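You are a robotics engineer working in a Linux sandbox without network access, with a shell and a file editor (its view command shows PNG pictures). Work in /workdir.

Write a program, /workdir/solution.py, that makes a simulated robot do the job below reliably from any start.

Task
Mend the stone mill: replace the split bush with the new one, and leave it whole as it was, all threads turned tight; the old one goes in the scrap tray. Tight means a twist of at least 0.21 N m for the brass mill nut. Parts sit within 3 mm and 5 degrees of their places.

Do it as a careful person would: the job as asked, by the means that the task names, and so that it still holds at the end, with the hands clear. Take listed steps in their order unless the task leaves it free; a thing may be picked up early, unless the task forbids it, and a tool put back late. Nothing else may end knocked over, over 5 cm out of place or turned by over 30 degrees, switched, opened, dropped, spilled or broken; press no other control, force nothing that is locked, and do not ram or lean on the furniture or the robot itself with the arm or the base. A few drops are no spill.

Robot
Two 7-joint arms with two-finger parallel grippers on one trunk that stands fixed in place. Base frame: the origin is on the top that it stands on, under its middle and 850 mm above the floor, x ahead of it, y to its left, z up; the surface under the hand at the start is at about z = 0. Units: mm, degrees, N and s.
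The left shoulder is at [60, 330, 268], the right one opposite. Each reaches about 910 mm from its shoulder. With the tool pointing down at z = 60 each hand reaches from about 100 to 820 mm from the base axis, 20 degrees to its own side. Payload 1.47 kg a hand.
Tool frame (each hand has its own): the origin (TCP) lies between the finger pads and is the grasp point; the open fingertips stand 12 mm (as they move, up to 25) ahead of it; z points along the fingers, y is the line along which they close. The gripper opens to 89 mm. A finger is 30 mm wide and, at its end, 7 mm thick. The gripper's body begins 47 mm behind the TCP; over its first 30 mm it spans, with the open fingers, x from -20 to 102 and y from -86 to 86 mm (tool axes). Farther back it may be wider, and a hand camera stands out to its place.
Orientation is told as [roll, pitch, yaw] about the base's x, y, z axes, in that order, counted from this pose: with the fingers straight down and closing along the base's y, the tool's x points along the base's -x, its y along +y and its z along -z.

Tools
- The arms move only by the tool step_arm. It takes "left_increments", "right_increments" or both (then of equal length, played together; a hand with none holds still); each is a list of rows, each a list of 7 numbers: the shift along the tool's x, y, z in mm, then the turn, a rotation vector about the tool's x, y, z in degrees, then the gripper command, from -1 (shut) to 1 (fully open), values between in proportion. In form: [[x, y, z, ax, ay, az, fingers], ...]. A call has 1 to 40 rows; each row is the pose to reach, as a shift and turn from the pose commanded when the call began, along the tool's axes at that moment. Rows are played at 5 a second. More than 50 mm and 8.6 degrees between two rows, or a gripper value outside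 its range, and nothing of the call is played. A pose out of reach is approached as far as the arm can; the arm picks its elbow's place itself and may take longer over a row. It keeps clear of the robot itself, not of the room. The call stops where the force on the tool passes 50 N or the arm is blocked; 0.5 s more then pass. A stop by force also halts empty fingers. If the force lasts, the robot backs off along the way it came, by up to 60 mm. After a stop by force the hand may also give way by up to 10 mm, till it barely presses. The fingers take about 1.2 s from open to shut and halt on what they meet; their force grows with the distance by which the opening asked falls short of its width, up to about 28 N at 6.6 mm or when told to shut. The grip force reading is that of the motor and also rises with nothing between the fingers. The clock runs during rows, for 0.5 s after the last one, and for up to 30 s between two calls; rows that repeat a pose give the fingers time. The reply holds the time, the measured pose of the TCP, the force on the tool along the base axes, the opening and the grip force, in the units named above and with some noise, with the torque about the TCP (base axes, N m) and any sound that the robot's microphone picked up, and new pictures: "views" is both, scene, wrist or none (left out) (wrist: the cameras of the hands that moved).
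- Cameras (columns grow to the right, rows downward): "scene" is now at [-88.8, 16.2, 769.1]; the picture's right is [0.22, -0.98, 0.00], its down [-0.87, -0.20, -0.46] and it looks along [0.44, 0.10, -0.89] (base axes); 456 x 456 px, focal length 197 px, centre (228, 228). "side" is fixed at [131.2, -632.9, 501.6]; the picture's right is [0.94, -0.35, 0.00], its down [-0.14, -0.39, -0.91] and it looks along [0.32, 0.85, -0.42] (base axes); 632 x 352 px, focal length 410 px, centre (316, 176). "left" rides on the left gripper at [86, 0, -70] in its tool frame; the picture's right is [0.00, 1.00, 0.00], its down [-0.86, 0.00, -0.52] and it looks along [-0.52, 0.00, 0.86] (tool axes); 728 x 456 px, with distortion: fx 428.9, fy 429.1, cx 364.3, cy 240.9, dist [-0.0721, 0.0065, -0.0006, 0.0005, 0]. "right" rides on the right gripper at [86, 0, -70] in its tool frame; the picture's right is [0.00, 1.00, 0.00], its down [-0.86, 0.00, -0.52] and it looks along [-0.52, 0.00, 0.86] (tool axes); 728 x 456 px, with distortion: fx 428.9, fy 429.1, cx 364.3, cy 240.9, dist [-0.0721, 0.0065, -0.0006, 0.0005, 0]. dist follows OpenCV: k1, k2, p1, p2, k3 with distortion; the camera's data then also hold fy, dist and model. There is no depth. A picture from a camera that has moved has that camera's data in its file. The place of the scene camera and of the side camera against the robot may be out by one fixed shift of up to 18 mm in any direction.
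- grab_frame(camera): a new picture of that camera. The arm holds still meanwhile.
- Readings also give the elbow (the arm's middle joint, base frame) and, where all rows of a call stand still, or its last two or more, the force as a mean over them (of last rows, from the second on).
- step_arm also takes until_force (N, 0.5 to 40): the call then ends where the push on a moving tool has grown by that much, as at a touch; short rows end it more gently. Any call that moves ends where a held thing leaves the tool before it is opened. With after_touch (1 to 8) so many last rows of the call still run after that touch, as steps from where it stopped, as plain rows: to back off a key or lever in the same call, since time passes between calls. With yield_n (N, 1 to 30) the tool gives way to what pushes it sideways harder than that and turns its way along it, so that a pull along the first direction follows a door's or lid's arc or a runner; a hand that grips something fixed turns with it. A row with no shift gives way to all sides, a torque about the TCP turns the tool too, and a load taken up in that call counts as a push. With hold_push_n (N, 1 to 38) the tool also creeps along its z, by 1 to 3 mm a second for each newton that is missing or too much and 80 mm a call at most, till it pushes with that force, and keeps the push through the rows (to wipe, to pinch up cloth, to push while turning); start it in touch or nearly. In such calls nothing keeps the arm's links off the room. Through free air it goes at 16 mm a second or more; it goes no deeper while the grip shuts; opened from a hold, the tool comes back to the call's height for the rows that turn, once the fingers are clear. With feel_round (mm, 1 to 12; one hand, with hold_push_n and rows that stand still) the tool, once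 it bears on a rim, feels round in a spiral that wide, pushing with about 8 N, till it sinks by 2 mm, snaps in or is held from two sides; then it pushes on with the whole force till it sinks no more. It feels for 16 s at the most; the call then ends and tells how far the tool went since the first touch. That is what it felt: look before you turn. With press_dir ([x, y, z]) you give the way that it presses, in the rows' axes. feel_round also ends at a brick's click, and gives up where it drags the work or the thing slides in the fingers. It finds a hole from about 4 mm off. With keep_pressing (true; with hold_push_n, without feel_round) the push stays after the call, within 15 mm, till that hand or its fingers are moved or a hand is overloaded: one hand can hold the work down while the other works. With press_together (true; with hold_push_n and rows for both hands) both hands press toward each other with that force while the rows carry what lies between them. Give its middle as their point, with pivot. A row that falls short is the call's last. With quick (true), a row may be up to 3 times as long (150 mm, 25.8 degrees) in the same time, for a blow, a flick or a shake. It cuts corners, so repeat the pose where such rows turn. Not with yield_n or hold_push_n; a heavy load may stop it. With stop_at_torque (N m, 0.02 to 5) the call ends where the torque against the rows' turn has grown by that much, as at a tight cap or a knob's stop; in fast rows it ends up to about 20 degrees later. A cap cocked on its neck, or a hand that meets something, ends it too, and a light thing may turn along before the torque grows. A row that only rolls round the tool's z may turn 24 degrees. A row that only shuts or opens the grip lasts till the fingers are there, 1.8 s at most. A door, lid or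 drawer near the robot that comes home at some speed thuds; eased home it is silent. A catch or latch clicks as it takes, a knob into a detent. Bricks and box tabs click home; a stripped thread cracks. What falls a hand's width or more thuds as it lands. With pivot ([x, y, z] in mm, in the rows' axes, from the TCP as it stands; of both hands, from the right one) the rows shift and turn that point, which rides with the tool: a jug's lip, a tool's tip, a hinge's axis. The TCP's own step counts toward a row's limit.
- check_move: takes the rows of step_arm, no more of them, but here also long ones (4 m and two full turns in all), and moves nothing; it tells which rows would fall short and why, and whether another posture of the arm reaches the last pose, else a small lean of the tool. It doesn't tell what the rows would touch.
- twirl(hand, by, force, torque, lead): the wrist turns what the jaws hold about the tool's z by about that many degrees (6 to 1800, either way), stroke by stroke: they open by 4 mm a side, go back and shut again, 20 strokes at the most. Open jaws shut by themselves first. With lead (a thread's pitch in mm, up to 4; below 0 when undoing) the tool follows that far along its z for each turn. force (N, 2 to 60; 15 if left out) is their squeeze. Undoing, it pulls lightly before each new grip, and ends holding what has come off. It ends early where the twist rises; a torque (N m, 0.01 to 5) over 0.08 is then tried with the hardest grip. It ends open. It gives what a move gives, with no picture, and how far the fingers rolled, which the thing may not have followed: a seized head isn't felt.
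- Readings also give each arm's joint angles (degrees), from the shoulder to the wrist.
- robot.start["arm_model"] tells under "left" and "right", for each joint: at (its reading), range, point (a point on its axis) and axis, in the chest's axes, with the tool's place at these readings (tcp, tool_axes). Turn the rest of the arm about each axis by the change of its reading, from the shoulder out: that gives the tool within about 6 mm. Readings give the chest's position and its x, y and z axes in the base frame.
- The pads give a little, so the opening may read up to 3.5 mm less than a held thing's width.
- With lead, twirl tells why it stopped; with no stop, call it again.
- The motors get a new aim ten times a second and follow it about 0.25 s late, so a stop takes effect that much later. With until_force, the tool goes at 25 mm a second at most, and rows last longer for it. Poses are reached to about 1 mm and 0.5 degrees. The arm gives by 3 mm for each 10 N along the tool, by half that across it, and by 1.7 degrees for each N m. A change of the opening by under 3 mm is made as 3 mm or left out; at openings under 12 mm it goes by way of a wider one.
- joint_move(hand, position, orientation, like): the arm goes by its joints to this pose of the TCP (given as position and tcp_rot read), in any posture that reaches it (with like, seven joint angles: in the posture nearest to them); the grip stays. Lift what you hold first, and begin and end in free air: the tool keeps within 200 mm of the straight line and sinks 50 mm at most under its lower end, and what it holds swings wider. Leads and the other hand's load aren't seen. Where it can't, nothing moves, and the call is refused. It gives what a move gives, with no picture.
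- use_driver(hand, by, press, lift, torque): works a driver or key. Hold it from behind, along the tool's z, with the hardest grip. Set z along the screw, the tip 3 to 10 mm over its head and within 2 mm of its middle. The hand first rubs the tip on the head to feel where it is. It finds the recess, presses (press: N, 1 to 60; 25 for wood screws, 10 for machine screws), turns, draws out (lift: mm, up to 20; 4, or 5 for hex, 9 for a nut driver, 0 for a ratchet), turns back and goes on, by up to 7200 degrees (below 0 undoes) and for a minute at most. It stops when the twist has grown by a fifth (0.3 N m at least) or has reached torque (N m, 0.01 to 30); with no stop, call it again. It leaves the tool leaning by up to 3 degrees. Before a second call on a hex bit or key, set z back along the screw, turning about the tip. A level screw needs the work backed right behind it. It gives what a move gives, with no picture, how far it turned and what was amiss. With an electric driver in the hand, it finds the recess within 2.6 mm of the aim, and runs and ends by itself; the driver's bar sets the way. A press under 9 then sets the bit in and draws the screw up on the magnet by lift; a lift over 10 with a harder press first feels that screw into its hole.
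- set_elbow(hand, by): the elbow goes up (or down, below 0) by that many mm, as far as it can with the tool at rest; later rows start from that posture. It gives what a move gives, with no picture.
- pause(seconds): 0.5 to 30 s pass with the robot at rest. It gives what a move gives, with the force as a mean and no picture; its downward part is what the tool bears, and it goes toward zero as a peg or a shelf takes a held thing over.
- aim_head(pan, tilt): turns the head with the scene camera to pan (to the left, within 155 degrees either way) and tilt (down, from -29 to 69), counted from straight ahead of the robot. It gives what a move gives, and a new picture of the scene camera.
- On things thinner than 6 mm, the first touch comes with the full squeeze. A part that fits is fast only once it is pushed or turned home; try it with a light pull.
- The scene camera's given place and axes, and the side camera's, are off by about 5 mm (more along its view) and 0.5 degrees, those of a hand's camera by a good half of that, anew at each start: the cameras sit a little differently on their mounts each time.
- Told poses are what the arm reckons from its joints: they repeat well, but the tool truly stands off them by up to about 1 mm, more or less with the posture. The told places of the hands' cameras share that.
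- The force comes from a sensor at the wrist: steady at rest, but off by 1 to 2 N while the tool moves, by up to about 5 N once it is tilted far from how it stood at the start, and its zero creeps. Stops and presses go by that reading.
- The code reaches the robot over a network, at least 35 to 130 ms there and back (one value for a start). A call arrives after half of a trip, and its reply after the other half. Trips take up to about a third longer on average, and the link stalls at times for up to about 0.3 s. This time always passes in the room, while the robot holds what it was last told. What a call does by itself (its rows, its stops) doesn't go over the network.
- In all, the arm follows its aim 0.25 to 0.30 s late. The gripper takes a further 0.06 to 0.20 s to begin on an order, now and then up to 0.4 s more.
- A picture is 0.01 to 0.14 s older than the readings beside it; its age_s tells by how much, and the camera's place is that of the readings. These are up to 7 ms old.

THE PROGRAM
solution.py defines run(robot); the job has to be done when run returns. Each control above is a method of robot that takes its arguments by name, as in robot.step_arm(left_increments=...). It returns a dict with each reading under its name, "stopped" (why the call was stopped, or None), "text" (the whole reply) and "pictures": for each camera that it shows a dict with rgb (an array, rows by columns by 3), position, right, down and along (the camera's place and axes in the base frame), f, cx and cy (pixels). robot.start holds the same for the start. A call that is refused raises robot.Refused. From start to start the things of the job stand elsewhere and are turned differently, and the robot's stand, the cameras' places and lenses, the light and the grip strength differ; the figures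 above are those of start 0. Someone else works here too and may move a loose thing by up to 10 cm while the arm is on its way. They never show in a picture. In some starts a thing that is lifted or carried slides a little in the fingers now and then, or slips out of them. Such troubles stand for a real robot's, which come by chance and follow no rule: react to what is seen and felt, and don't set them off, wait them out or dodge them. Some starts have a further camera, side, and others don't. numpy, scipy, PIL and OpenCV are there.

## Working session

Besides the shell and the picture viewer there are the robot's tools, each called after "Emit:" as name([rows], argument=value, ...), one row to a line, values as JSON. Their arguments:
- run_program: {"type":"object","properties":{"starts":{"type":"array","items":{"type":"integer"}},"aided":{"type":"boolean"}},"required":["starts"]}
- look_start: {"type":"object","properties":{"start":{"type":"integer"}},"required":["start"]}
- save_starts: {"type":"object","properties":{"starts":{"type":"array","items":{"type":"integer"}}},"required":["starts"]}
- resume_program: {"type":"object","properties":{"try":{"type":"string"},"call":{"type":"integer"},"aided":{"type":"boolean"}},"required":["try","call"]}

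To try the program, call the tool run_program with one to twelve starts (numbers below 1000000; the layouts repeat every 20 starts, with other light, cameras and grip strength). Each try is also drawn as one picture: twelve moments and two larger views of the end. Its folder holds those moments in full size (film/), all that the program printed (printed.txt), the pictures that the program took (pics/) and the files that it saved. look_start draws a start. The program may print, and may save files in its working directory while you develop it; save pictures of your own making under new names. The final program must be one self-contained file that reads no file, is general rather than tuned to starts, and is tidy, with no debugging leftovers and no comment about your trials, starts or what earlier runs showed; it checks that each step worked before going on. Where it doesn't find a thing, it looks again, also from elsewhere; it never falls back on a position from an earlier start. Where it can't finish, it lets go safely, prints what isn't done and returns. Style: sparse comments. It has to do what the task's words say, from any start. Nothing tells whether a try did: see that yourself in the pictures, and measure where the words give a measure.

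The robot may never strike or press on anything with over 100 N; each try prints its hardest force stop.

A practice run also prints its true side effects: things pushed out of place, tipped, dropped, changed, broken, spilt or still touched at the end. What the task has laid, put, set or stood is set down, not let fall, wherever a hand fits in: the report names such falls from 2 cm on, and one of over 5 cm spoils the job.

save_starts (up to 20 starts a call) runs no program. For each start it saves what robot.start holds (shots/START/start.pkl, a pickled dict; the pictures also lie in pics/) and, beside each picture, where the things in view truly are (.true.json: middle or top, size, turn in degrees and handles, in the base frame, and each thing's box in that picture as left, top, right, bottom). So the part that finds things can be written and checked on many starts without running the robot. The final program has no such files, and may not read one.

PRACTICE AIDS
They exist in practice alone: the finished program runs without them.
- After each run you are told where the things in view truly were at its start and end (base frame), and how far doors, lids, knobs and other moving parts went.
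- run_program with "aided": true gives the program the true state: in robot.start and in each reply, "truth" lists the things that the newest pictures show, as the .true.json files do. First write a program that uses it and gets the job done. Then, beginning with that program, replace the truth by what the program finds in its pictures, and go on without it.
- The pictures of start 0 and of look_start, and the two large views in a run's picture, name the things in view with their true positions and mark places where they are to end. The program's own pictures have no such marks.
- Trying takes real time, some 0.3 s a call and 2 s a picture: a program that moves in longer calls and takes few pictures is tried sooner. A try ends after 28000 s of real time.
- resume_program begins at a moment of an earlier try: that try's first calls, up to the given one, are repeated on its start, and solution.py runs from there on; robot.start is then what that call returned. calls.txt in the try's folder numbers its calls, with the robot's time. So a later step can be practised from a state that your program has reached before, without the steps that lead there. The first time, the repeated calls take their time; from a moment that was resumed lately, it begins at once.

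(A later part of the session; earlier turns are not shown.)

Emit:
run_program(starts=[112,113,114,115,116,117,118,119,120,121,122,123])

```text
start 112: the program ran to its end; ended at 518 s after 306 calls; force stops 0; side effects: none; picture: runs/013_start112/film.png
truly, at the start (base frame, mm): stone mill bed middle [261.0, -168.0, 68.0], turned -92.0 degrees; new bush middle [192.0, 122.0, 36.0], turned -92.0 degrees; top millstone middle [263.0, -132.0, 93.0], turned -92.0 degrees; brass mill nut middle [262.0, -151.0, 126.0], turned -92.0 degrees; mill scrap top [253.0, -394.0, 12.0], turned -92.0 degrees; impulse bag sealer press arm middle [550.0, -514.0, 132.0], turned to -24.0 degrees (shut -24.0, open 0.0); market dial scale pan middle [553.0, 170.0, 203.0], slid to 0.0 (shut 0.0, open 16.0); wafer rolls bag middle [320.0, -589.0, 13.0]; impulse bag sealer middle [500.0, -550.0, 43.0], turned -90.0 degrees; impulse bag sealer film dial middle [499.0, -695.0, 56.0], turned to 0.0 degrees (shut 0.0, open 90.0); stone mill leaflet middle [567.0, -147.0, 133.0], turned -90.0 degrees; scrap tray middle [253.0, -394.0, 21.0], turned -92.0 degrees; market dial scale middle [550.0, 170.0, 85.0], turned -88.0 degrees; mill board middle [262.0, -151.0, 4.0], turned -92.0 degrees
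truly, at the end (base frame, mm): stone mill bed middle [262.0, -169.0, 68.0], turned -92.0 degrees; new bush middle [263.0, -151.0, 88.0], turned -100.0 degrees; top millstone middle [263.0, -132.0, 93.0], turned -92.0 degrees; brass mill nut middle [262.0, -152.0, 126.0], turned 164.0 degrees; split bush middle [254.0, -395.0, 40.0], turned -152.0 degrees; mill scrap top [253.0, -394.0, 12.0], turned -92.0 degrees; can seamer chuck middle [470.0, 670.0, 190.0], turned to -0.0 degrees (shut 0.0, open 360.0); cookie can lid middle [270.0, 550.0, 102.0], turned 90.0 degrees; can seamer middle [505.0, 670.0, 150.0], turned -90.0 degrees; can seamer lifting lever middle [478.0, 570.0, 124.0], turned to 0.0 degrees (shut 0.0, open 50.0); impulse bag sealer press arm middle [550.0, -514.0, 132.0], turned to -24.0 degrees (shut -24.0, open 0.0); cashew cookie middle [270.0, 550.0, 43.0], turned 90.0 degrees; full cookie can middle [270.0, 550.0, 50.0], turned 90.0 degrees; can seamer turntable middle [470.0, 670.0, 58.0], turned to -0.0 degrees (shut 0.0, open 360.0); cashew cookie middle [270.0, 550.0, 25.0], turned 90.0 degrees; wafer rolls bag middle [320.0, -589.0, 13.0]
truly, parts that move: impulse bag sealer press arm turns from -24 (shut) to 0 (open) degrees: -24 at the start, -24 to -24 on the way, -24 at the end; market dial scale pan slides from 0 (shut) to 16 (open) mm: 0 at the start, 0 to 0 on the way, 0 at the end; impulse bag sealer film dial turns from 0 (shut) to 90 (open) degrees: 0 at the start, 0 to 0 on the way, 0 at the end; can seamer chuck turns from 0 (shut) to 360 (open) degrees: -0 at the start, -0 to -0 on the way, -0 at the end; can seamer lifting lever turns from 0 (shut) to 50 (open) degrees: 0 at the start, 0 to 0 on the way, 0 at the end;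 can seamer turntable turns from 0 (shut) to 360 (open) degrees: -0 at the start, -0 to -0 on the way, -0 at the end; label printer roll cover turns from 0 (shut) to 100 (open) degrees: -0 at the start, -0 to -0 on the way, -0 at the end
The mill is mended.

start 113: the program ran to its end; ended at 538 s after 320 calls; force stops 0; side effects: none; picture: runs/013_start113/film.png
truly, at the start (base frame, mm): stone mill bed middle [350.0, -18.0, 68.0], turned -91.0 degrees; new bush middle [274.0, 270.0, 36.0], turned -91.0 degrees; top millstone middle [350.0, 17.0, 93.0], turned -91.0 degrees; brass mill nut middle [350.0, -1.0, 126.0], turned -91.0 degrees; split bush middle [350.0, -1.0, 88.0], turned -91.0 degrees; mill scrap top [346.0, -244.0, 12.0], turned -91.0 degrees; market dial scale pan middle [584.0, 230.0, 203.0], slid to 0.0 (shut 0.0, open 16.0); market dial scale middle [580.0, 230.0, 85.0], turned -84.0 degrees; mill board middle [350.0, -1.0, 4.0], turned -91.0 degrees; scrap tray middle [346.0, -244.0, 21.0], turned -91.0 degrees; stone mill leaflet middle [580.0, -95.0, 133.0], turned -90.0 degrees; label printer print button middle [510.0, 395.0, 78.0], slid to -0.0 (shut 0.0, open 2.0); label printer roll cover middle [583.0, 420.0, 104.0], turned to -0.0 degrees (shut 0.0, open 100.0); cookie can lid middle [265.0, 385.0, 2.0], turned 90.0 degrees; impulse bag sealer press arm middle [550.0, -464.0, 132.0], turned to -24.0 degrees (shut -24.0, open 0.0)
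truly, at the end (base frame, mm): stone mill bed middle [350.0, -19.0, 68.0], turned -91.0 degrees; new bush middle [350.0, -1.0, 88.0], turned -112.0 degrees; top millstone middle [351.0, 17.0, 93.0], turned -91.0 degrees; brass mill nut middle [350.0, -2.0, 126.0], turned 162.0 degrees; split bush middle [347.0, -244.0, 40.0], turned -121.0 degrees; mill scrap top [346.0, -244.0, 12.0], turned -91.0 degrees; can seamer chuck middle [470.0, 720.0, 190.0], turned to 0.0 degrees (shut 0.0, open 360.0); cookie can lid middle [270.0, 600.0, 102.0], turned 90.0 degrees; can seamer lifting lever middle [478.0, 620.0, 124.0], turned to 0.0 degrees (shut 0.0, open 50.0); can seamer middle [505.0, 720.0, 150.0], turned -90.0 degrees; cashew cookie middle [270.0, 600.0, 43.0], turned 90.0 degrees; impulse bag sealer press arm middle [550.0, -464.0, 132.0], turned to -24.0 degrees (shut -24.0, open 0.0); full cookie can middle [270.0, 600.0, 50.0], turned 90.0 degrees; cashew cookie middle [270.0, 600.0, 34.0], turned 90.0 degrees; impulse bag sealer film dial middle [499.0, -645.0, 56.0], turned to 0.0 degrees (shut 0.0, open 90.0); empty cookie can middle [270.0, 490.0, 50.0], turned 90.0 degrees
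truly, parts that move: market dial scale pan slides from 0 (shut) to 16 (open) mm: 0 at the start, 0 to 0 on the way, 0 at the end; label printer print button slides from 0 (shut) to 2 (open) mm: -0 at the start, -0 to -0 on the way, -0 at the end; label printer roll cover turns from 0 (shut) to 100 (open) degrees: -0 at the start, -0 to -0 on the way, -0 at the end; impulse bag sealer press arm turns from -24 (shut) to 0 (open) degrees: -24 at the start, -24 to -24 on the way, -24 at the end; can seamer chuck turns from 0 (shut) to 360 (open) degrees: 0 at the start, 0 to 0 on the way, 0 at the end; can seamer lifting lever turns from 0 (shut) to 50 (open) degrees: 0 at the start, 0 to 0 on the way, 0 at the end; can seamer turntable turns from 0 (shut) to 360 (open) degrees: 0 at the start, 0 to 0 on the way, 0 at the end; impulse bag sealer film dial turns from 0 (shut) to 90 (open) degrees: 0 at the start, 0 to 0 on the way, 0 at the end
The mill is mended.

start 114: the program ran to its end; ended at 553 s after 338 calls; force stops 0; side effects: none; picture: runs/013_start114/film.png
truly, at the start (base frame, mm): stone mill bed middle [287.0, 90.0, 68.0], turned -89.0 degrees; new bush middle [203.0, 376.0, 36.0], turned -89.0 degrees; top millstone middle [287.0, 126.0, 93.0], turned -89.0 degrees; brass mill nut middle [287.0, 107.0, 126.0], turned -89.0 degrees; split bush middle [287.0, 107.0, 88.0], turned -89.0 degrees; mill scrap top [291.0, -136.0, 12.0], turned -89.0 degrees; market dial scale pan middle [554.0, 327.0, 203.0], slid to 0.0 (shut 0.0, open 16.0); stone mill leaflet middle [545.0, 6.0, 133.0], turned -90.0 degrees; label printer print button middle [510.0, 495.0, 78.0], slid to -0.0 (shut 0.0, open 2.0); market dial scale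 middle [551.0, 327.0, 85.0], turned -96.0 degrees; cookie can lid middle [265.0, 485.0, 2.0], turned 90.0 degrees; label printer roll cover middle [583.0, 520.0, 104.0], turned to -0.0 degrees (shut 0.0, open 100.0); empty cookie can middle [270.0, 590.0, 50.0], turned 90.0 degrees; mill board middle [287.0, 107.0, 4.0], turned -89.0 degrees; scrap tray middle [291.0, -136.0, 21.0], turned -89.0 degrees; cookie can lid middle [270.0, 700.0, 102.0], turned 90.0 degrees
truly, at the end (base frame, mm): stone mill bed middle [286.0, 91.0, 68.0], turned -89.0 degrees; new bush middle [285.0, 108.0, 88.0], turned -157.0 degrees; top millstone middle [285.0, 127.0, 93.0], turned -89.0 degrees; brass mill nut middle [286.0, 108.0, 126.0], turned 159.0 degrees; split bush middle [291.0, -134.0, 40.0], turned -112.0 degrees; mill scrap top [290.0, -135.0, 12.0], turned -89.0 degrees; cookie can lid middle [270.0, 700.0, 102.0], turned 90.0 degrees; can seamer chuck middle [470.0, 820.0, 190.0], turned to -0.0 degrees (shut 0.0, open 360.0); can seamer lifting lever middle [478.0, 720.0, 124.0], turned to 0.0 degrees (shut 0.0, open 50.0); can seamer middle [505.0, 820.0, 150.0], turned -90.0 degrees; empty cookie can middle [270.0, 590.0, 50.0], turned 90.0 degrees; cashew cookie middle [270.0, 700.0, 43.0], turned 90.0 degrees; full cookie can middle [270.0, 700.0, 50.0], turned 90.0 degrees; cashew cookie middle [270.0, 700.0, 34.0], turned 90.0 degrees; impulse bag sealer film dial middle [499.0, -545.0, 56.0], turned to 0.0 degrees (shut 0.0, open 90.0); market dial scale pan middle [554.0, 327.0, 203.0], slid to 0.0 (shut 0.0, open 16.0)
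truly, parts that move: market dial scale pan slides from 0 (shut) to 16 (open) mm: 0 at the start, 0 to 0 on the way, 0 at the end; label printer print button slides from 0 (shut) to 2 (open) mm: -0 at the start, -0 to -0 on the way, -0 at the end; label printer roll cover turns from 0 (shut) to 100 (open) degrees: -0 at the start, -0 to -0 on the way, -0 at the end; can seamer chuck turns from 0 (shut) to 360 (open) degrees: -0 at the start, -0 to -0 on the way, -0 at the end; can seamer lifting lever turns from 0 (shut) to 50 (open) degrees: 0 at the start, 0 to 0 on the way, 0 at the end; impulse bag sealer film dial turns from 0 (shut) to 90 (open) degrees: 0 at the start, 0 to 0 on the way, 0 at the end; impulse bag sealer press arm turns from -24 (shut) to 0 (open) degrees: -24 at the start, -24 to -24 on the way, -24 at the end
The mill is mended.

start 115: the program ran to its end; ended at 791 s after 474 calls; force stops 0; side effects: none; picture: runs/013_start115/film.png
truly, at the start (base frame, mm): stone mill bed middle [280.0, 16.0, 68.0], turned -90.0 degrees; new bush middle [198.0, 303.0, 36.0], turned -90.0 degrees; top millstone middle [280.0, 52.0, 93.0], turned -90.0 degrees; brass mill nut middle [280.0, 33.0, 126.0], turned -90.0 degrees; mill scrap top [282.0, -209.0, 12.0], turned -90.0 degrees; market dial scale pan middle [508.0, 293.0, 203.0], slid to 0.0 (shut 0.0, open 16.0); stone mill leaflet middle [528.0, -49.0, 133.0], turned -87.0 degrees; market dial scale middle [504.0, 293.0, 85.0], turned -87.0 degrees; mill board middle [280.0, 34.0, 4.0], turned -90.0 degrees; scrap tray middle [282.0, -209.0, 21.0], turned -90.0 degrees
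truly, at the end (base frame, mm): stone mill bed middle [279.0, 16.0, 68.0], turned -90.0 degrees; new bush middle [278.0, 34.0, 88.0], turned 74.0 degrees; top millstone middle [279.0, 52.0, 93.0], turned -90.0 degrees; brass mill nut middle [279.0, 33.0, 126.0], turned 164.0 degrees; split bush middle [282.0, -208.0, 40.0], turned -126.0 degrees; mill scrap top [281.0, -210.0, 12.0], turned -90.0 degrees; can seamer chuck middle [470.0, 770.0, 190.0], turned to -0.0 degrees (shut 0.0, open 360.0); cookie can lid middle [270.0, 650.0, 102.0], turned 90.0 degrees; can seamer lifting lever middle [478.0, 670.0, 124.0], turned to 0.0 degrees (shut 0.0, open 50.0); can seamer middle [505.0, 770.0, 150.0], turned -90.0 degrees; full cookie can middle [270.0, 650.0, 50.0], turned 90.0 degrees; empty cookie can middle [270.0, 540.0, 50.0], turned 90.0 degrees; impulse bag sealer press arm middle [550.0, -414.0, 132.0], turned to -24.0 degrees (shut -24.0, open 0.0); market dial scale pan middle [508.0, 293.0, 203.0], slid to 0.0 (shut 0.0, open 16.0); wafer rolls bag middle [320.0, -489.0, 13.0]; label printer roll cover middle [583.0, 470.0, 104.0], turned to -0.0 degrees (shut 0.0, open 100.0)
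truly, parts that move: market dial scale pan slides from 0 (shut) to 16 (open) mm: 0 at the start, 0 to 0 on the way, 0 at the end; can seamer start button slides from 0 (shut) to 2 (open) mm: -0 at the start, -0 to -0 on the way, -0 at the end; can seamer chuck turns from 0 (shut) to 360 (open) degrees: -0 at the start, -0 to -0 on the way, -0 at the end; can seamer lifting lever turns from 0 (shut) to 50 (open) degrees: 0 at the start, 0 to 0 on the way, 0 at the end; can seamer turntable turns from 0 (shut) to 360 (open) degrees: -0 at the start, -0 to -0 on the way, -0 at the end; impulse bag sealer press arm turns from -24 (shut) to 0 (open) degrees: -24 at the start, -24 to -24 on the way, -24 at the end; label printer roll cover turns from 0 (shut) to 100 (open) degrees: -0 at the start, -0 to -0 on the way, -0 at the end; label printer print button slides from 0 (shut) to 2 (open) mm: -0 at the start, -0 to -0 on the way, -0 at the end
Trying again: the new bush slipped out of the fingers
Trying again: the new bush slipped out of the fingers
The mill is mended.

start 116: the program ran to its end; ended at 564 s after 320 calls; force stops 0; side effects: none; picture: runs/013_start116/film.png
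truly, at the start (base frame, mm): stone mill bed middle [268.0, -84.0, 68.0], turned -97.0 degrees; new bush middle [221.0, 211.0, 36.0], turned -97.0 degrees; top millstone middle [272.0, -48.0, 93.0], turned -97.0 degrees; brass mill nut middle [270.0, -67.0, 126.0], turned -97.0 degrees; mill scrap top [242.0, -308.0, 12.0], turned -97.0 degrees; market dial scale pan middle [632.0, 191.0, 203.0], slid to -0.0 (shut 0.0, open 16.0); stone mill leaflet middle [559.0, -150.0, 133.0], turned -92.0 degrees; mill board middle [270.0, -67.0, 4.0], turned -97.0 degrees; market dial scale middle [628.0, 192.0, 85.0], turned -104.0 degrees; impulse bag sealer press arm middle [550.0, -514.0, 132.0], turned to -24.0 degrees (shut -24.0, open 0.0); scrap tray middle [242.0, -308.0, 21.0], turned -97.0 degrees; label printer print button middle [510.0, 345.0, 78.0], slid to -0.0 (shut 0.0, open 2.0); label printer roll cover middle [583.0, 370.0, 104.0], turned to -0.0 degrees (shut 0.0, open 100.0)
truly, at the end (base frame, mm): stone mill bed middle [268.0, -83.0, 68.0], turned -97.0 degrees; new bush middle [269.0, -66.0, 88.0], turned -127.0 degrees; top millstone middle [271.0, -48.0, 93.0], turned -97.0 degrees; brass mill nut middle [270.0, -66.0, 126.0], turned 37.0 degrees; split bush middle [243.0, -306.0, 40.0], turned -145.0 degrees; mill scrap top [242.0, -308.0, 12.0], turned -97.0 degrees; can seamer start button middle [416.0, 710.0, 240.0], slid to -0.0 (shut 0.0, open 2.0); can seamer chuck middle [470.0, 670.0, 190.0], turned to 0.0 degrees (shut 0.0, open 360.0); cookie can lid middle [270.0, 550.0, 102.0], turned 90.0 degrees; can seamer middle [505.0, 670.0, 150.0], turned -90.0 degrees; can seamer lifting lever middle [478.0, 570.0, 124.0], turned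 to 0.0 degrees (shut 0.0, open 50.0); impulse bag sealer press arm middle [550.0, -514.0, 132.0], turned to -24.0 degrees (shut -24.0, open 0.0); cashew cookie middle [270.0, 550.0, 43.0], turned 90.0 degrees; full cookie can middle [270.0, 550.0, 50.0], turned 90.0 degrees; can seamer turntable middle [470.0, 670.0, 58.0], turned to 0.0 degrees (shut 0.0, open 360.0); wafer rolls bag middle [320.0, -589.0, 13.0]
truly, parts that move: market dial scale pan slides from 0 (shut) to 16 (open) mm: -0 at the start, -0 to -0 on the way, -0 at the end; impulse bag sealer press arm turns from -24 (shut) to 0 (open) degrees: -24 at the start, -24 to -24 on the way, -24 at the end; label printer print button slides from 0 (shut) to 2 (open) mm: -0 at the start, -0 to -0 on the way, -0 at the end; label printer roll cover turns from 0 (shut) to 100 (open) degrees: -0 at the start, -0 to -0 on the way, -0 at the end; can seamer start button slides from 0 (shut) to 2 (open) mm: -0 at the start, -0 to -0 on the way, -0 at the end; can seamer chuck turns from 0 (shut) to 360 (open) degrees: 0 at the start, 0 to 0 on the way, 0 at the end; can seamer lifting lever turns from 0 (shut) to 50 (open) degrees: 0 at the start, 0 to 0 on the way, 0 at the end; can seamer turntable turns from 0 (shut) to 360 (open) degrees: 0 at the start, 0 to 0 on the way, 0 at the end
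The mill is mended.

start 117: the program ran to its end; ended at 522 s after 301 calls; force stops 0; side effects: none; picture: runs/013_start117/film.png
truly, at the start (base frame, mm): stone mill bed middle [267.0, -60.0, 68.0], turned -93.0 degrees; new bush middle [202.0, 231.0, 36.0], turned -93.0 degrees; top millstone middle [269.0, -25.0, 93.0], turned -93.0 degrees; brass mill nut middle [268.0, -43.0, 126.0], turned -93.0 degrees; mill scrap top [255.0, -286.0, 12.0], turned -93.0 degrees; stone mill leaflet middle [556.0, -133.0, 133.0], turned -88.0 degrees; market dial scale pan middle [639.0, 197.0, 203.0], slid to -0.0 (shut 0.0, open 16.0); scrap tray middle [255.0, -286.0, 21.0], turned -93.0 degrees; impulse bag sealer press arm middle [550.0, -514.0, 132.0], turned to -24.0 degrees (shut -24.0, open 0.0); mill board middle [268.0, -43.0, 4.0], turned -93.0 degrees; market dial scale middle [635.0, 197.0, 85.0], turned -87.0 degrees; label printer print button middle [510.0, 345.0, 78.0], slid to -0.0 (shut 0.0, open 2.0); label printer roll cover middle [583.0, 370.0, 104.0], turned to -0.0 degrees (shut 0.0, open 100.0)
truly, at the end (base frame, mm): stone mill bed middle [267.0, -58.0, 68.0], turned -93.0 degrees; new bush middle [269.0, -41.0, 88.0], turned -126.0 degrees; top millstone middle [270.0, -22.0, 93.0], turned -93.0 degrees; brass mill nut middle [268.0, -41.0, 126.0], turned 75.0 degrees; split bush middle [256.0, -285.0, 40.0], turned -143.0 degrees; mill scrap top [256.0, -285.0, 12.0], turned -93.0 degrees; cookie can lid middle [270.0, 550.0, 102.0], turned 90.0 degrees; can seamer middle [505.0, 670.0, 150.0], turned -90.0 degrees; can seamer lifting lever middle [478.0, 570.0, 124.0], turned to 0.0 degrees (shut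 0.0, open 50.0); impulse bag sealer press arm middle [550.0, -514.0, 132.0], turned to -24.0 degrees (shut -24.0, open 0.0); cashew cookie middle [270.0, 550.0, 43.0], turned 90.0 degrees; full cookie can middle [270.0, 550.0, 50.0], turned 90.0 degrees; cashew cookie middle [270.0, 550.0, 34.0], turned 90.0 degrees; can seamer turntable middle [470.0, 670.0, 58.0], turned to -0.0 degrees (shut 0.0, open 360.0); cashew cookie middle [270.0, 550.0, 25.0], turned 90.0 degrees; wafer rolls bag middle [320.0, -589.0, 13.0]
truly, parts that move: market dial scale pan slides from 0 (shut) to 16 (open) mm: -0 at the start, -0 to -0 on the way, -0 at the end; impulse bag sealer press arm turns from -24 (shut) to 0 (open) degrees: -24 at the start, -24 to -24 on the way, -24 at the end; label printer print button slides from 0 (shut) to 2 (open) mm: -0 at the start, -0 to -0 on the way, -0 at the end; label printer roll cover turns from 0 (shut) to 100 (open) degrees: -0 at the start, -0 to -0 on the way, -0 at the end; can seamer chuck turns from 0 (shut) to 360 (open) degrees: -0 at the start, -0 to -0 on the way, -0 at the end; can seamer lifting lever turns from 0 (shut) to 50 (open) degrees: 0 at the start, 0 to 0 on the way, 0 at the end; can seamer turntable turns from 0 (shut) to 360 (open) degrees: -0 at the start, -0 to -0 on the way, -0 at the end
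The mill is mended.

start 118: the program ran to its end; ended at 527 s after 313 calls; force stops 0; side effects: none; picture: runs/013_start118/film.png
truly, at the start (base frame, mm): stone mill bed middle [255.0, 1.0, 68.0], turned -89.0 degrees; new bush middle [170.0, 286.0, 36.0], turned -89.0 degrees; top millstone middle [255.0, 36.0, 93.0], turned -89.0 degrees; brass mill nut middle [255.0, 18.0, 126.0], turned -89.0 degrees; mill scrap top [260.0, -225.0, 12.0], turned -89.0 degrees; market dial scale pan middle [551.0, 287.0, 203.0], slid to 0.0 (shut 0.0, open 16.0); stone mill leaflet middle [506.0, -44.0, 133.0], turned -89.0 degrees; market dial scale middle [548.0, 288.0, 85.0], turned -104.0 degrees; label printer print button middle [510.0, 445.0, 78.0], slid to -0.0 (shut 0.0, open 2.0); scrap tray middle [260.0, -225.0, 21.0], turned -89.0 degrees; mill board middle [255.0, 18.0, 4.0], turned -89.0 degrees; label printer roll cover middle [583.0, 470.0, 104.0], turned to -0.0 degrees (shut 0.0, open 100.0); impulse bag sealer press arm middle [550.0, -414.0, 132.0], turned to -24.0 degrees (shut -24.0, open 0.0); cookie can lid middle [265.0, 435.0, 2.0], turned 90.0 degrees; label printer middle [532.0, 470.0, 51.0], turned -90.0 degrees
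truly, at the end (base frame, mm): stone mill bed middle [256.0, 0.0, 68.0], turned -89.0 degrees; new bush middle [256.0, 18.0, 88.0], turned -128.0 degrees; top millstone middle [255.0, 37.0, 93.0], turned -89.0 degrees; brass mill nut middle [256.0, 17.0, 126.0], turned 161.0 degrees; split bush middle [261.0, -224.0, 40.0], turned -127.0 degrees; mill scrap top [260.0, -225.0, 12.0], turned -89.0 degrees; can seamer chuck middle [470.0, 770.0, 190.0], turned to -0.0 degrees (shut 0.0, open 360.0); cookie can lid middle [270.0, 650.0, 102.0], turned 90.0 degrees; can seamer lifting lever middle [478.0, 670.0, 124.0], turned to 0.0 degrees (shut 0.0, open 50.0); can seamer middle [505.0, 770.0, 150.0], turned -90.0 degrees; cashew cookie middle [270.0, 650.0, 43.0], turned 90.0 degrees; full cookie can middle [270.0, 650.0, 50.0], turned 90.0 degrees; empty cookie can middle [270.0, 540.0, 50.0], turned 90.0 degrees; impulse bag sealer press arm middle [550.0, -414.0, 132.0], turned to -24.0 degrees (shut -24.0, open 0.0); cashew cookie middle [270.0, 650.0, 8.0], turned 90.0 degrees; wafer rolls bag middle [320.0, -489.0, 13.0]
truly, parts that move: market dial scale pan slides from 0 (shut) to 16 (open) mm: 0 at the start, 0 to 0 on the way, 0 at the end; label printer print button slides from 0 (shut) to 2 (open) mm: -0 at the start, -0 to -0 on the way, -0 at the end; label printer roll cover turns from 0 (shut) to 100 (open) degrees: -0 at the start, -0 to -0 on the way, -0 at the end; impulse bag sealer press arm turns from -24 (shut) to 0 (open) degrees: -24 at the start, -24 to -24 on the way, -24 at the end; can seamer chuck turns from 0 (shut) to 360 (open) degrees: -0 at the start, -0 to -0 on the way, -0 at the end; can seamer lifting lever turns from 0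 (shut) to 50 (open) degrees: 0 at the start, 0 to 0 on the way, 0 at the end; can seamer turntable turns from 0 (shut) to 360 (open) degrees: -0 at the start, -0 to -0 on the way, -0 at the end
The mill is mended.

start 119: the program ran to its end; ended at 532 s after 342 calls; force stops 0; side effects: none; picture: runs/013_start119/film.png
truly, at the start (base frame, mm): stone mill bed middle [240.0, 27.0, 68.0], turned -91.0 degrees; new bush middle [167.0, 316.0, 36.0], turned -91.0 degrees; top millstone middle [241.0, 63.0, 93.0], turned -91.0 degrees; brass mill nut middle [241.0, 44.0, 126.0], turned -91.0 degrees; split bush middle [241.0, 44.0, 88.0], turned -91.0 degrees; mill scrap top [235.0, -199.0, 12.0], turned -91.0 degrees; market dial scale pan middle [631.0, 351.0, 203.0], slid to 0.0 (shut 0.0, open 16.0); market dial scale middle [627.0, 351.0, 85.0], turned -85.0 degrees; label printer print button middle [510.0, 495.0, 78.0], slid to -0.0 (shut 0.0, open 2.0); stone mill leaflet middle [585.0, 25.0, 133.0], turned -88.0 degrees; label printer roll cover middle [583.0, 520.0, 104.0], turned to -0.0 degrees (shut 0.0, open 100.0); impulse bag sealer press arm middle [550.0, -364.0, 132.0], turned to -24.0 degrees (shut -24.0, open 0.0); mill board middle [241.0, 44.0, 4.0], turned -91.0 degrees; scrap tray middle [235.0, -199.0, 21.0], turned -91.0 degrees; cookie can lid middle [265.0, 485.0, 2.0], turned 90.0 degrees; label printer middle [532.0, 520.0, 51.0], turned -90.0 degrees
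truly, at the end (base frame, mm): stone mill bed middle [240.0, 27.0, 68.0], turned -91.0 degrees; new bush middle [240.0, 44.0, 88.0], turned -134.0 degrees; top millstone middle [240.0, 64.0, 93.0], turned -91.0 degrees; brass mill nut middle [240.0, 44.0, 126.0], turned 174.0 degrees; split bush middle [237.0, -198.0, 40.0], turned -128.0 degrees; mill scrap top [235.0, -199.0, 12.0], turned -91.0 degrees; cookie can lid middle [270.0, 700.0, 102.0], turned 90.0 degrees; can seamer lifting lever middle [478.0, 720.0, 124.0], turned to 0.0 degrees (shut 0.0, open 50.0); can seamer middle [505.0, 820.0, 150.0], turned -90.0 degrees; empty cookie can middle [270.0, 590.0, 50.0], turned 90.0 degrees; cashew cookie middle [270.0, 700.0, 43.0], turned 90.0 degrees; full cookie can middle [270.0, 700.0, 50.0], turned 90.0 degrees; cashew cookie middle [270.0, 700.0, 34.0], turned 90.0 degrees; impulse bag sealer film dial middle [499.0, -545.0, 56.0], turned to 0.0 degrees (shut 0.0, open 90.0); label printer roll cover middle [583.0, 520.0, 104.0], turned to -0.0 degrees (shut 0.0, open 100.0); cashew cookie middle [270.0, 700.0, 25.0], turned 90.0 degrees
truly, parts that move: market dial scale pan slides from 0 (shut) to 16 (open) mm: 0 at the start, 0 to 0 on the way, 0 at the end; label printer print button slides from 0 (shut) to 2 (open) mm: -0 at the start, -0 to -0 on the way, -0 at the end; label printer roll cover turns from 0 (shut) to 100 (open) degrees: -0 at the start, -0 to -0 on the way, -0 at the end; impulse bag sealer press arm turns from -24 (shut) to 0 (open) degrees: -24 at the start, -24 to -24 on the way, -24 at the end; can seamer lifting lever turns from 0 (shut) to 50 (open) degrees: 0 at the start, 0 to 0 on the way, 0 at the end; impulse bag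 sealer film dial turns from 0 (shut) to 90 (open) degrees: 0 at the start, 0 to 0 on the way, 0 at the end
The mill is mended.

start 120: the program ran to its end; ended at 523 s after 300 calls; force stops 0; side effects: none; picture: runs/013_start120/film.png
truly, at the start (base frame, mm): stone mill bed middle [335.0, 96.0, 68.0], turned -90.0 degrees; new bush middle [255.0, 383.0, 36.0], turned -90.0 degrees; top millstone middle [335.0, 132.0, 93.0], turned -90.0 degrees; brass mill nut middle [335.0, 113.0, 126.0], turned -90.0 degrees; mill scrap top [334.0, -130.0, 12.0], turned -90.0 degrees; cookie can lid middle [270.0, 700.0, 102.0], turned 90.0 degrees; can seamer start button middle [417.0, 860.0, 240.0], slid to -0.0 (shut 0.0, open 2.0); full cookie can middle [270.0, 700.0, 50.0], turned 90.0 degrees; can seamer chuck middle [470.0, 820.0, 190.0], turned to -0.0 degrees (shut 0.0, open 360.0); empty cookie can middle [270.0, 590.0, 50.0], turned 90.0 degrees; cashew cookie middle [270.0, 700.0, 16.0], turned 90.0 degrees; can seamer lifting lever middle [478.0, 720.0, 124.0], turned to 0.0 degrees (shut 0.0, open 50.0); cashew cookie middle [270.0, 700.0, 8.0], turned 90.0 degrees; can seamer middle [505.0, 820.0, 150.0], turned -90.0 degrees; can seamer turntable middle [470.0, 820.0, 58.0], turned to -0.0 degrees (shut 0.0, open 360.0); cookie can lid middle [265.0, 485.0, 2.0], turned 90.0 degrees
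truly, at the end (base frame, mm): stone mill bed middle [336.0, 97.0, 68.0], turned -90.0 degrees; new bush middle [337.0, 114.0, 88.0], turned -130.0 degrees; top millstone middle [337.0, 133.0, 93.0], turned -90.0 degrees; brass mill nut middle [336.0, 114.0, 126.0], turned 117.0 degrees; split bush middle [335.0, -128.0, 40.0], turned -121.0 degrees; mill scrap top [334.0, -130.0, 12.0], turned -90.0 degrees; cookie can lid middle [270.0, 700.0, 102.0], turned 90.0 degrees; can seamer chuck middle [470.0, 820.0, 190.0], turned to -0.0 degrees (shut 0.0, open 360.0); can seamer lifting lever middle [478.0, 720.0, 124.0], turned to 0.0 degrees (shut 0.0, open 50.0); can seamer middle [505.0, 820.0, 150.0], turned -90.0 degrees; empty cookie can middle [270.0, 590.0, 50.0], turned 90.0 degrees; label printer print button middle [510.0, 495.0, 78.0], slid to -0.0 (shut 0.0, open 2.0); full cookie can middle [270.0, 700.0, 50.0], turned 90.0 degrees; impulse bag sealer film dial middle [499.0, -545.0, 56.0], turned to 0.0 degrees (shut 0.0, open 90.0); label printer roll cover middle [583.0, 520.0, 104.0], turned to -0.0 degrees (shut 0.0, open 100.0); impulse bag sealer press arm middle [550.0, -364.0, 132.0], turned to -24.0 degrees (shut -24.0, open 0.0)
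truly, parts that move: can seamer start button slides from 0 (shut) to 2 (open) mm: -0 at the start, -0 to -0 on the way, -0 at the end; can seamer chuck turns from 0 (shut) to 360 (open) degrees: -0 at the start, -0 to -0 on the way, -0 at the end; can seamer lifting lever turns from 0 (shut) to 50 (open) degrees: 0 at the start, 0 to 0 on the way, 0 at the end; can seamer turntable turns from 0 (shut) to 360 (open) degrees: -0 at the start, -0 to -0 on the way, -0 at the end; label printer print button slides from 0 (shut) to 2 (open) mm: -0 at the start, -0 to -0 on the way, -0 at the end; label printer roll cover turns from 0 (shut) to 100 (open) degrees: -0 at the start, -0 to -0 on the way, -0 at the end; impulse bag sealer film dial turns from 0 (shut) to 90 (open) degrees: 0 at the start, 0 to 0 on the way, 0 at the end; market dial scale pan slides from 0 (shut) to 16 (open) mm: 0 at the start, 0 to 0 on the way, 0 at the end
The mill is mended.

start 121: the program ran to its end; ended at 707 s after 444 calls; force stops 0; side effects: none; picture: runs/013_start121/film.png
truly, at the start (base frame, mm): stone mill bed middle [250.0, 70.0, 68.0], turned -93.0 degrees; new bush middle [188.0, 361.0, 36.0], turned -93.0 degrees; top millstone middle [252.0, 105.0, 93.0], turned -93.0 degrees; brass mill nut middle [251.0, 86.0, 126.0], turned -93.0 degrees; mill scrap top [237.0, -156.0, 12.0], turned -93.0 degrees; market dial scale pan middle [520.0, 342.0, 203.0], slid to 0.0 (shut 0.0, open 16.0); stone mill leaflet middle [526.0, 11.0, 133.0], turned -93.0 degrees; market dial scale middle [516.0, 343.0, 85.0], turned -93.0 degrees; scrap tray middle [237.0, -156.0, 21.0], turned -93.0 degrees; mill board middle [251.0, 86.0, 4.0], turned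 -93.0 degrees; label printer print button middle [460.0, 495.0, 78.0], slid to -0.0 (shut 0.0, open 2.0)
truly, at the end (base frame, mm): stone mill bed middle [251.0, 69.0, 68.0], turned -93.0 degrees; new bush middle [253.0, 86.0, 88.0], turned -155.0 degrees; top millstone middle [254.0, 105.0, 93.0], turned -93.0 degrees; brass mill nut middle [252.0, 86.0, 126.0], turned 170.0 degrees; split bush middle [239.0, -156.0, 40.0], turned -113.0 degrees; mill scrap top [237.0, -156.0, 12.0], turned -93.0 degrees; can seamer lifting lever middle [428.0, 720.0, 124.0], turned to 0.0 degrees (shut 0.0, open 50.0); can seamer middle [455.0, 820.0, 150.0], turned -90.0 degrees; label printer print button middle [460.0, 495.0, 78.0], slid to -0.0 (shut 0.0, open 2.0); market dial scale pan middle [520.0, 342.0, 203.0], slid to 0.0 (shut 0.0, open 16.0); label printer roll cover middle [533.0, 520.0, 104.0], turned to -0.0 degrees (shut 0.0, open 100.0); impulse bag sealer film dial middle [449.0, -545.0, 56.0], turned to 0.0 degrees (shut 0.0, open 90.0); empty cookie can middle [220.0, 590.0, 50.0], turned 90.0 degrees; impulse bag sealer press arm middle [500.0, -364.0, 132.0], turned to -24.0 degrees (shut -24.0, open 0.0); label printer middle [483.0, 520.0, 51.0], turned -90.0 degrees; ribbon reel middle [420.0, -700.0, 11.0], turned 90.0 degrees
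truly, parts that move: market dial scale pan slides from 0 (shut) to 16 (open) mm: 0 at the start, 0 to 0 on the way, 0 at the end; label printer print button slides from 0 (shut) to 2 (open) mm: -0 at the start, -0 to -0 on the way, -0 at the end; can seamer lifting lever turns from 0 (shut) to 50 (open) degrees: 0 at the start, 0 to 0 on the way, 0 at the end; label printer roll cover turns from 0 (shut) to 100 (open) degrees: -0 at the start, -0 to -0 on the way, -0 at the end; impulse bag sealer film dial turns from 0 (shut) to 90 (open) degrees: 0 at the start, 0 to 0 on the way, 0 at the end; impulse bag sealer press arm turns from -24 (shut) to 0 (open) degrees: -24 at the start, -24 to -24 on the way, -24 at the end; can seamer turntable turns from 0 (shut) to 360 (open) degrees: -0 at the start, -0 to -0 on the way, -0 at the end
Trying again: the stone slipped out of the fingers
Trying again: the stone slipped out of the fingers
Trying again: the stone is nowhere to be seen
The mill is mended.

start 122: the program ran to its end; ended at 637 s after 378 calls; force stops 0; side effects: none; picture: runs/013_start122/film.png
truly, at the start (base frame, mm): stone mill bed middle [265.0, 15.0, 68.0], turned -90.0 degrees; new bush middle [185.0, 302.0, 36.0], turned -90.0 degrees; top millstone middle [265.0, 51.0, 93.0], turned -90.0 degrees; brass mill nut middle [265.0, 32.0, 126.0], turned -90.0 degrees; mill scrap top [265.0, -211.0, 12.0], turned -90.0 degrees; market dial scale pan middle [544.0, 375.0, 203.0], slid to 0.0 (shut 0.0, open 16.0); impulse bag sealer press arm middle [550.0, -314.0, 132.0], turned to -24.0 degrees (shut -24.0, open 0.0); scrap tray middle [265.0, -211.0, 21.0], turned -90.0 degrees; stone mill leaflet middle [553.0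, 58.0, 133.0], turned -93.0 degrees; mill board middle [265.0, 32.0, 4.0], turned -90.0 degrees; market dial scale middle [541.0, 375.0, 85.0], turned -89.0 degrees; wafer rolls bag middle [320.0, -389.0, 13.0]; impulse bag sealer middle [500.0, -350.0, 43.0], turned -90.0 degrees
truly, at the end (base frame, mm): stone mill bed middle [266.0, 16.0, 68.0], turned -90.0 degrees; new bush middle [266.0, 34.0, 88.0], turned -120.0 degrees; top millstone middle [266.0, 52.0, 93.0], turned -90.0 degrees; brass mill nut middle [266.0, 33.0, 126.0], turned -43.0 degrees; split bush middle [266.0, -209.0, 40.0], turned -118.0 degrees; mill scrap top [265.0, -210.0, 12.0], turned -90.0 degrees; can seamer lifting lever middle [477.0, 770.0, 124.0], turned to 0.0 degrees (shut 0.0, open 50.0); market dial scale pan middle [544.0, 375.0, 203.0], slid to 0.0 (shut 0.0, open 16.0); label printer print button middle [510.0, 545.0, 78.0], slid to -0.0 (shut 0.0, open 2.0); empty cookie can middle [270.0, 640.0, 50.0], turned 90.0 degrees; label printer roll cover middle [583.0, 570.0, 104.0], turned to -0.0 degrees (shut 0.0, open 100.0); impulse bag sealer film dial middle [499.0, -495.0, 56.0], turned to 0.0 degrees (shut 0.0, open 90.0); full cookie can middle [270.0, 750.0, 50.0], turned 90.0 degrees; can seamer middle [505.0, 870.0, 150.0], turned -90.0 degrees; cashew cookie middle [270.0, 750.0, 25.0], turned 90.0 degrees; cookie can lid middle [265.0, 535.0, 2.0], turned 90.0 degrees
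truly, parts that move: market dial scale pan slides from 0 (shut) to 16 (open) mm: 0 at the start, 0 to 0 on the way, 0 at the end; impulse bag sealer press arm turns from -24 (shut) to 0 (open) degrees: -24 at the start, -24 to -24 on the way, -24 at the end; can seamer lifting lever turns from 0 (shut) to 50 (open) degrees: 0 at the start, 0 to 0 on the way, 0 at the end; can seamer chuck turns from 0 (shut) to 360 (open) degrees: -0 at the start, -0 to -0 on the way, -0 at the end; label printer print button slides from 0 (shut) to 2 (open) mm: -0 at the start, -0 to -0 on the way, -0 at the end; label printer roll cover turns from 0 (shut) to 100 (open) degrees: -0 at the start, -0 to -0 on the way, -0 at the end; impulse bag sealer film dial turns from 0 (shut) to 90 (open) degrees: 0 at the start, 0 to 0 on the way, 0 at the end
Trying again: the stone slipped out of the fingers
Trying again: the nut slipped out of the fingers
The mill is mended.

start 123: the program ran to its end; ended at 549 s after 307 calls; force stops 0; side effects: none; picture: runs/013_start123/film.png
truly, at the start (base frame, mm): stone mill bed middle [305.0, 69.0, 68.0], turned -99.0 degrees; new bush middle [268.0, 365.0, 36.0], turned -99.0 degrees; top millstone middle [310.0, 104.0, 93.0], turned -99.0 degrees; brass mill nut middle [307.0, 86.0, 126.0], turned -99.0 degrees; mill scrap top [271.0, -154.0, 12.0], turned -99.0 degrees; scrap tray middle [271.0, -154.0, 21.0], turned -99.0 degrees; stone mill leaflet middle [584.0, 9.0, 133.0], turned -89.0 degrees; mill board middle [307.0, 86.0, 4.0], turned -99.0 degrees; market dial scale pan middle [648.0, 330.0, 203.0], slid to -0.0 (shut 0.0, open 16.0)
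truly, at the end (base frame, mm): stone mill bed middle [304.0, 68.0, 68.0], turned -99.0 degrees; new bush middle [307.0, 85.0, 88.0], turned -159.0 degrees; top millstone middle [310.0, 103.0, 93.0], turned -99.0 degrees; brass mill nut middle [307.0, 85.0, 126.0], turned 143.0 degrees; split bush middle [273.0, -154.0, 40.0], turned -113.0 degrees; mill scrap top [271.0, -155.0, 12.0], turned -99.0 degrees; cookie can lid middle [270.0, 700.0, 102.0], turned 90.0 degrees; can seamer chuck middle [470.0, 820.0, 190.0], turned to 0.0 degrees (shut 0.0, open 360.0); can seamer lifting lever middle [478.0, 720.0, 124.0], turned to 0.0 degrees (shut 0.0, open 50.0); can seamer middle [505.0, 820.0, 150.0], turned -90.0 degrees; empty cookie can middle [270.0, 590.0, 50.0], turned 90.0 degrees; cashew cookie middle [270.0, 700.0, 43.0], turned 90.0 degrees; full cookie can middle [270.0, 700.0, 50.0], turned 90.0 degrees; impulse bag sealer film dial middle [499.0, -545.0, 56.0], turned to 0.0 degrees (shut 0.0, open 90.0); label printer roll cover middle [583.0, 520.0, 104.0], turned to -0.0 degrees (shut 0.0, open 100.0); impulse bag sealer press arm middle [550.0, -364.0, 132.0], turned to -24.0 degrees (shut -24.0, open 0.0)
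truly, parts that move: market dial scale pan slides from 0 (shut) to 16 (open) mm: -0 at the start, -0 to -0 on the way, -0 at the end; can seamer chuck turns from 0 (shut) to 360 (open) degrees: 0 at the start, 0 to 0 on the way, 0 at the end; can seamer lifting lever turns from 0 (shut) to 50 (open) degrees: 0 at the start, 0 to 0 on the way, 0 at the end; label printer print button slides from 0 (shut) to 2 (open) mm: -0 at the start, -0 to -0 on the way, -0 at the end; label printer roll cover turns from 0 (shut) to 100 (open) degrees: -0 at the start, -0 to -0 on the way, -0 at the end; impulse bag sealer film dial turns from 0 (shut) to 90 (open) degrees: 0 at the start, 0 to 0 on the way, 0 at the end; impulse bag sealer press arm turns from -24 (shut) to 0 (open) degrees: -24 at the start, -24 to -24 on the way, -24 at the end
The mill is mended.
```

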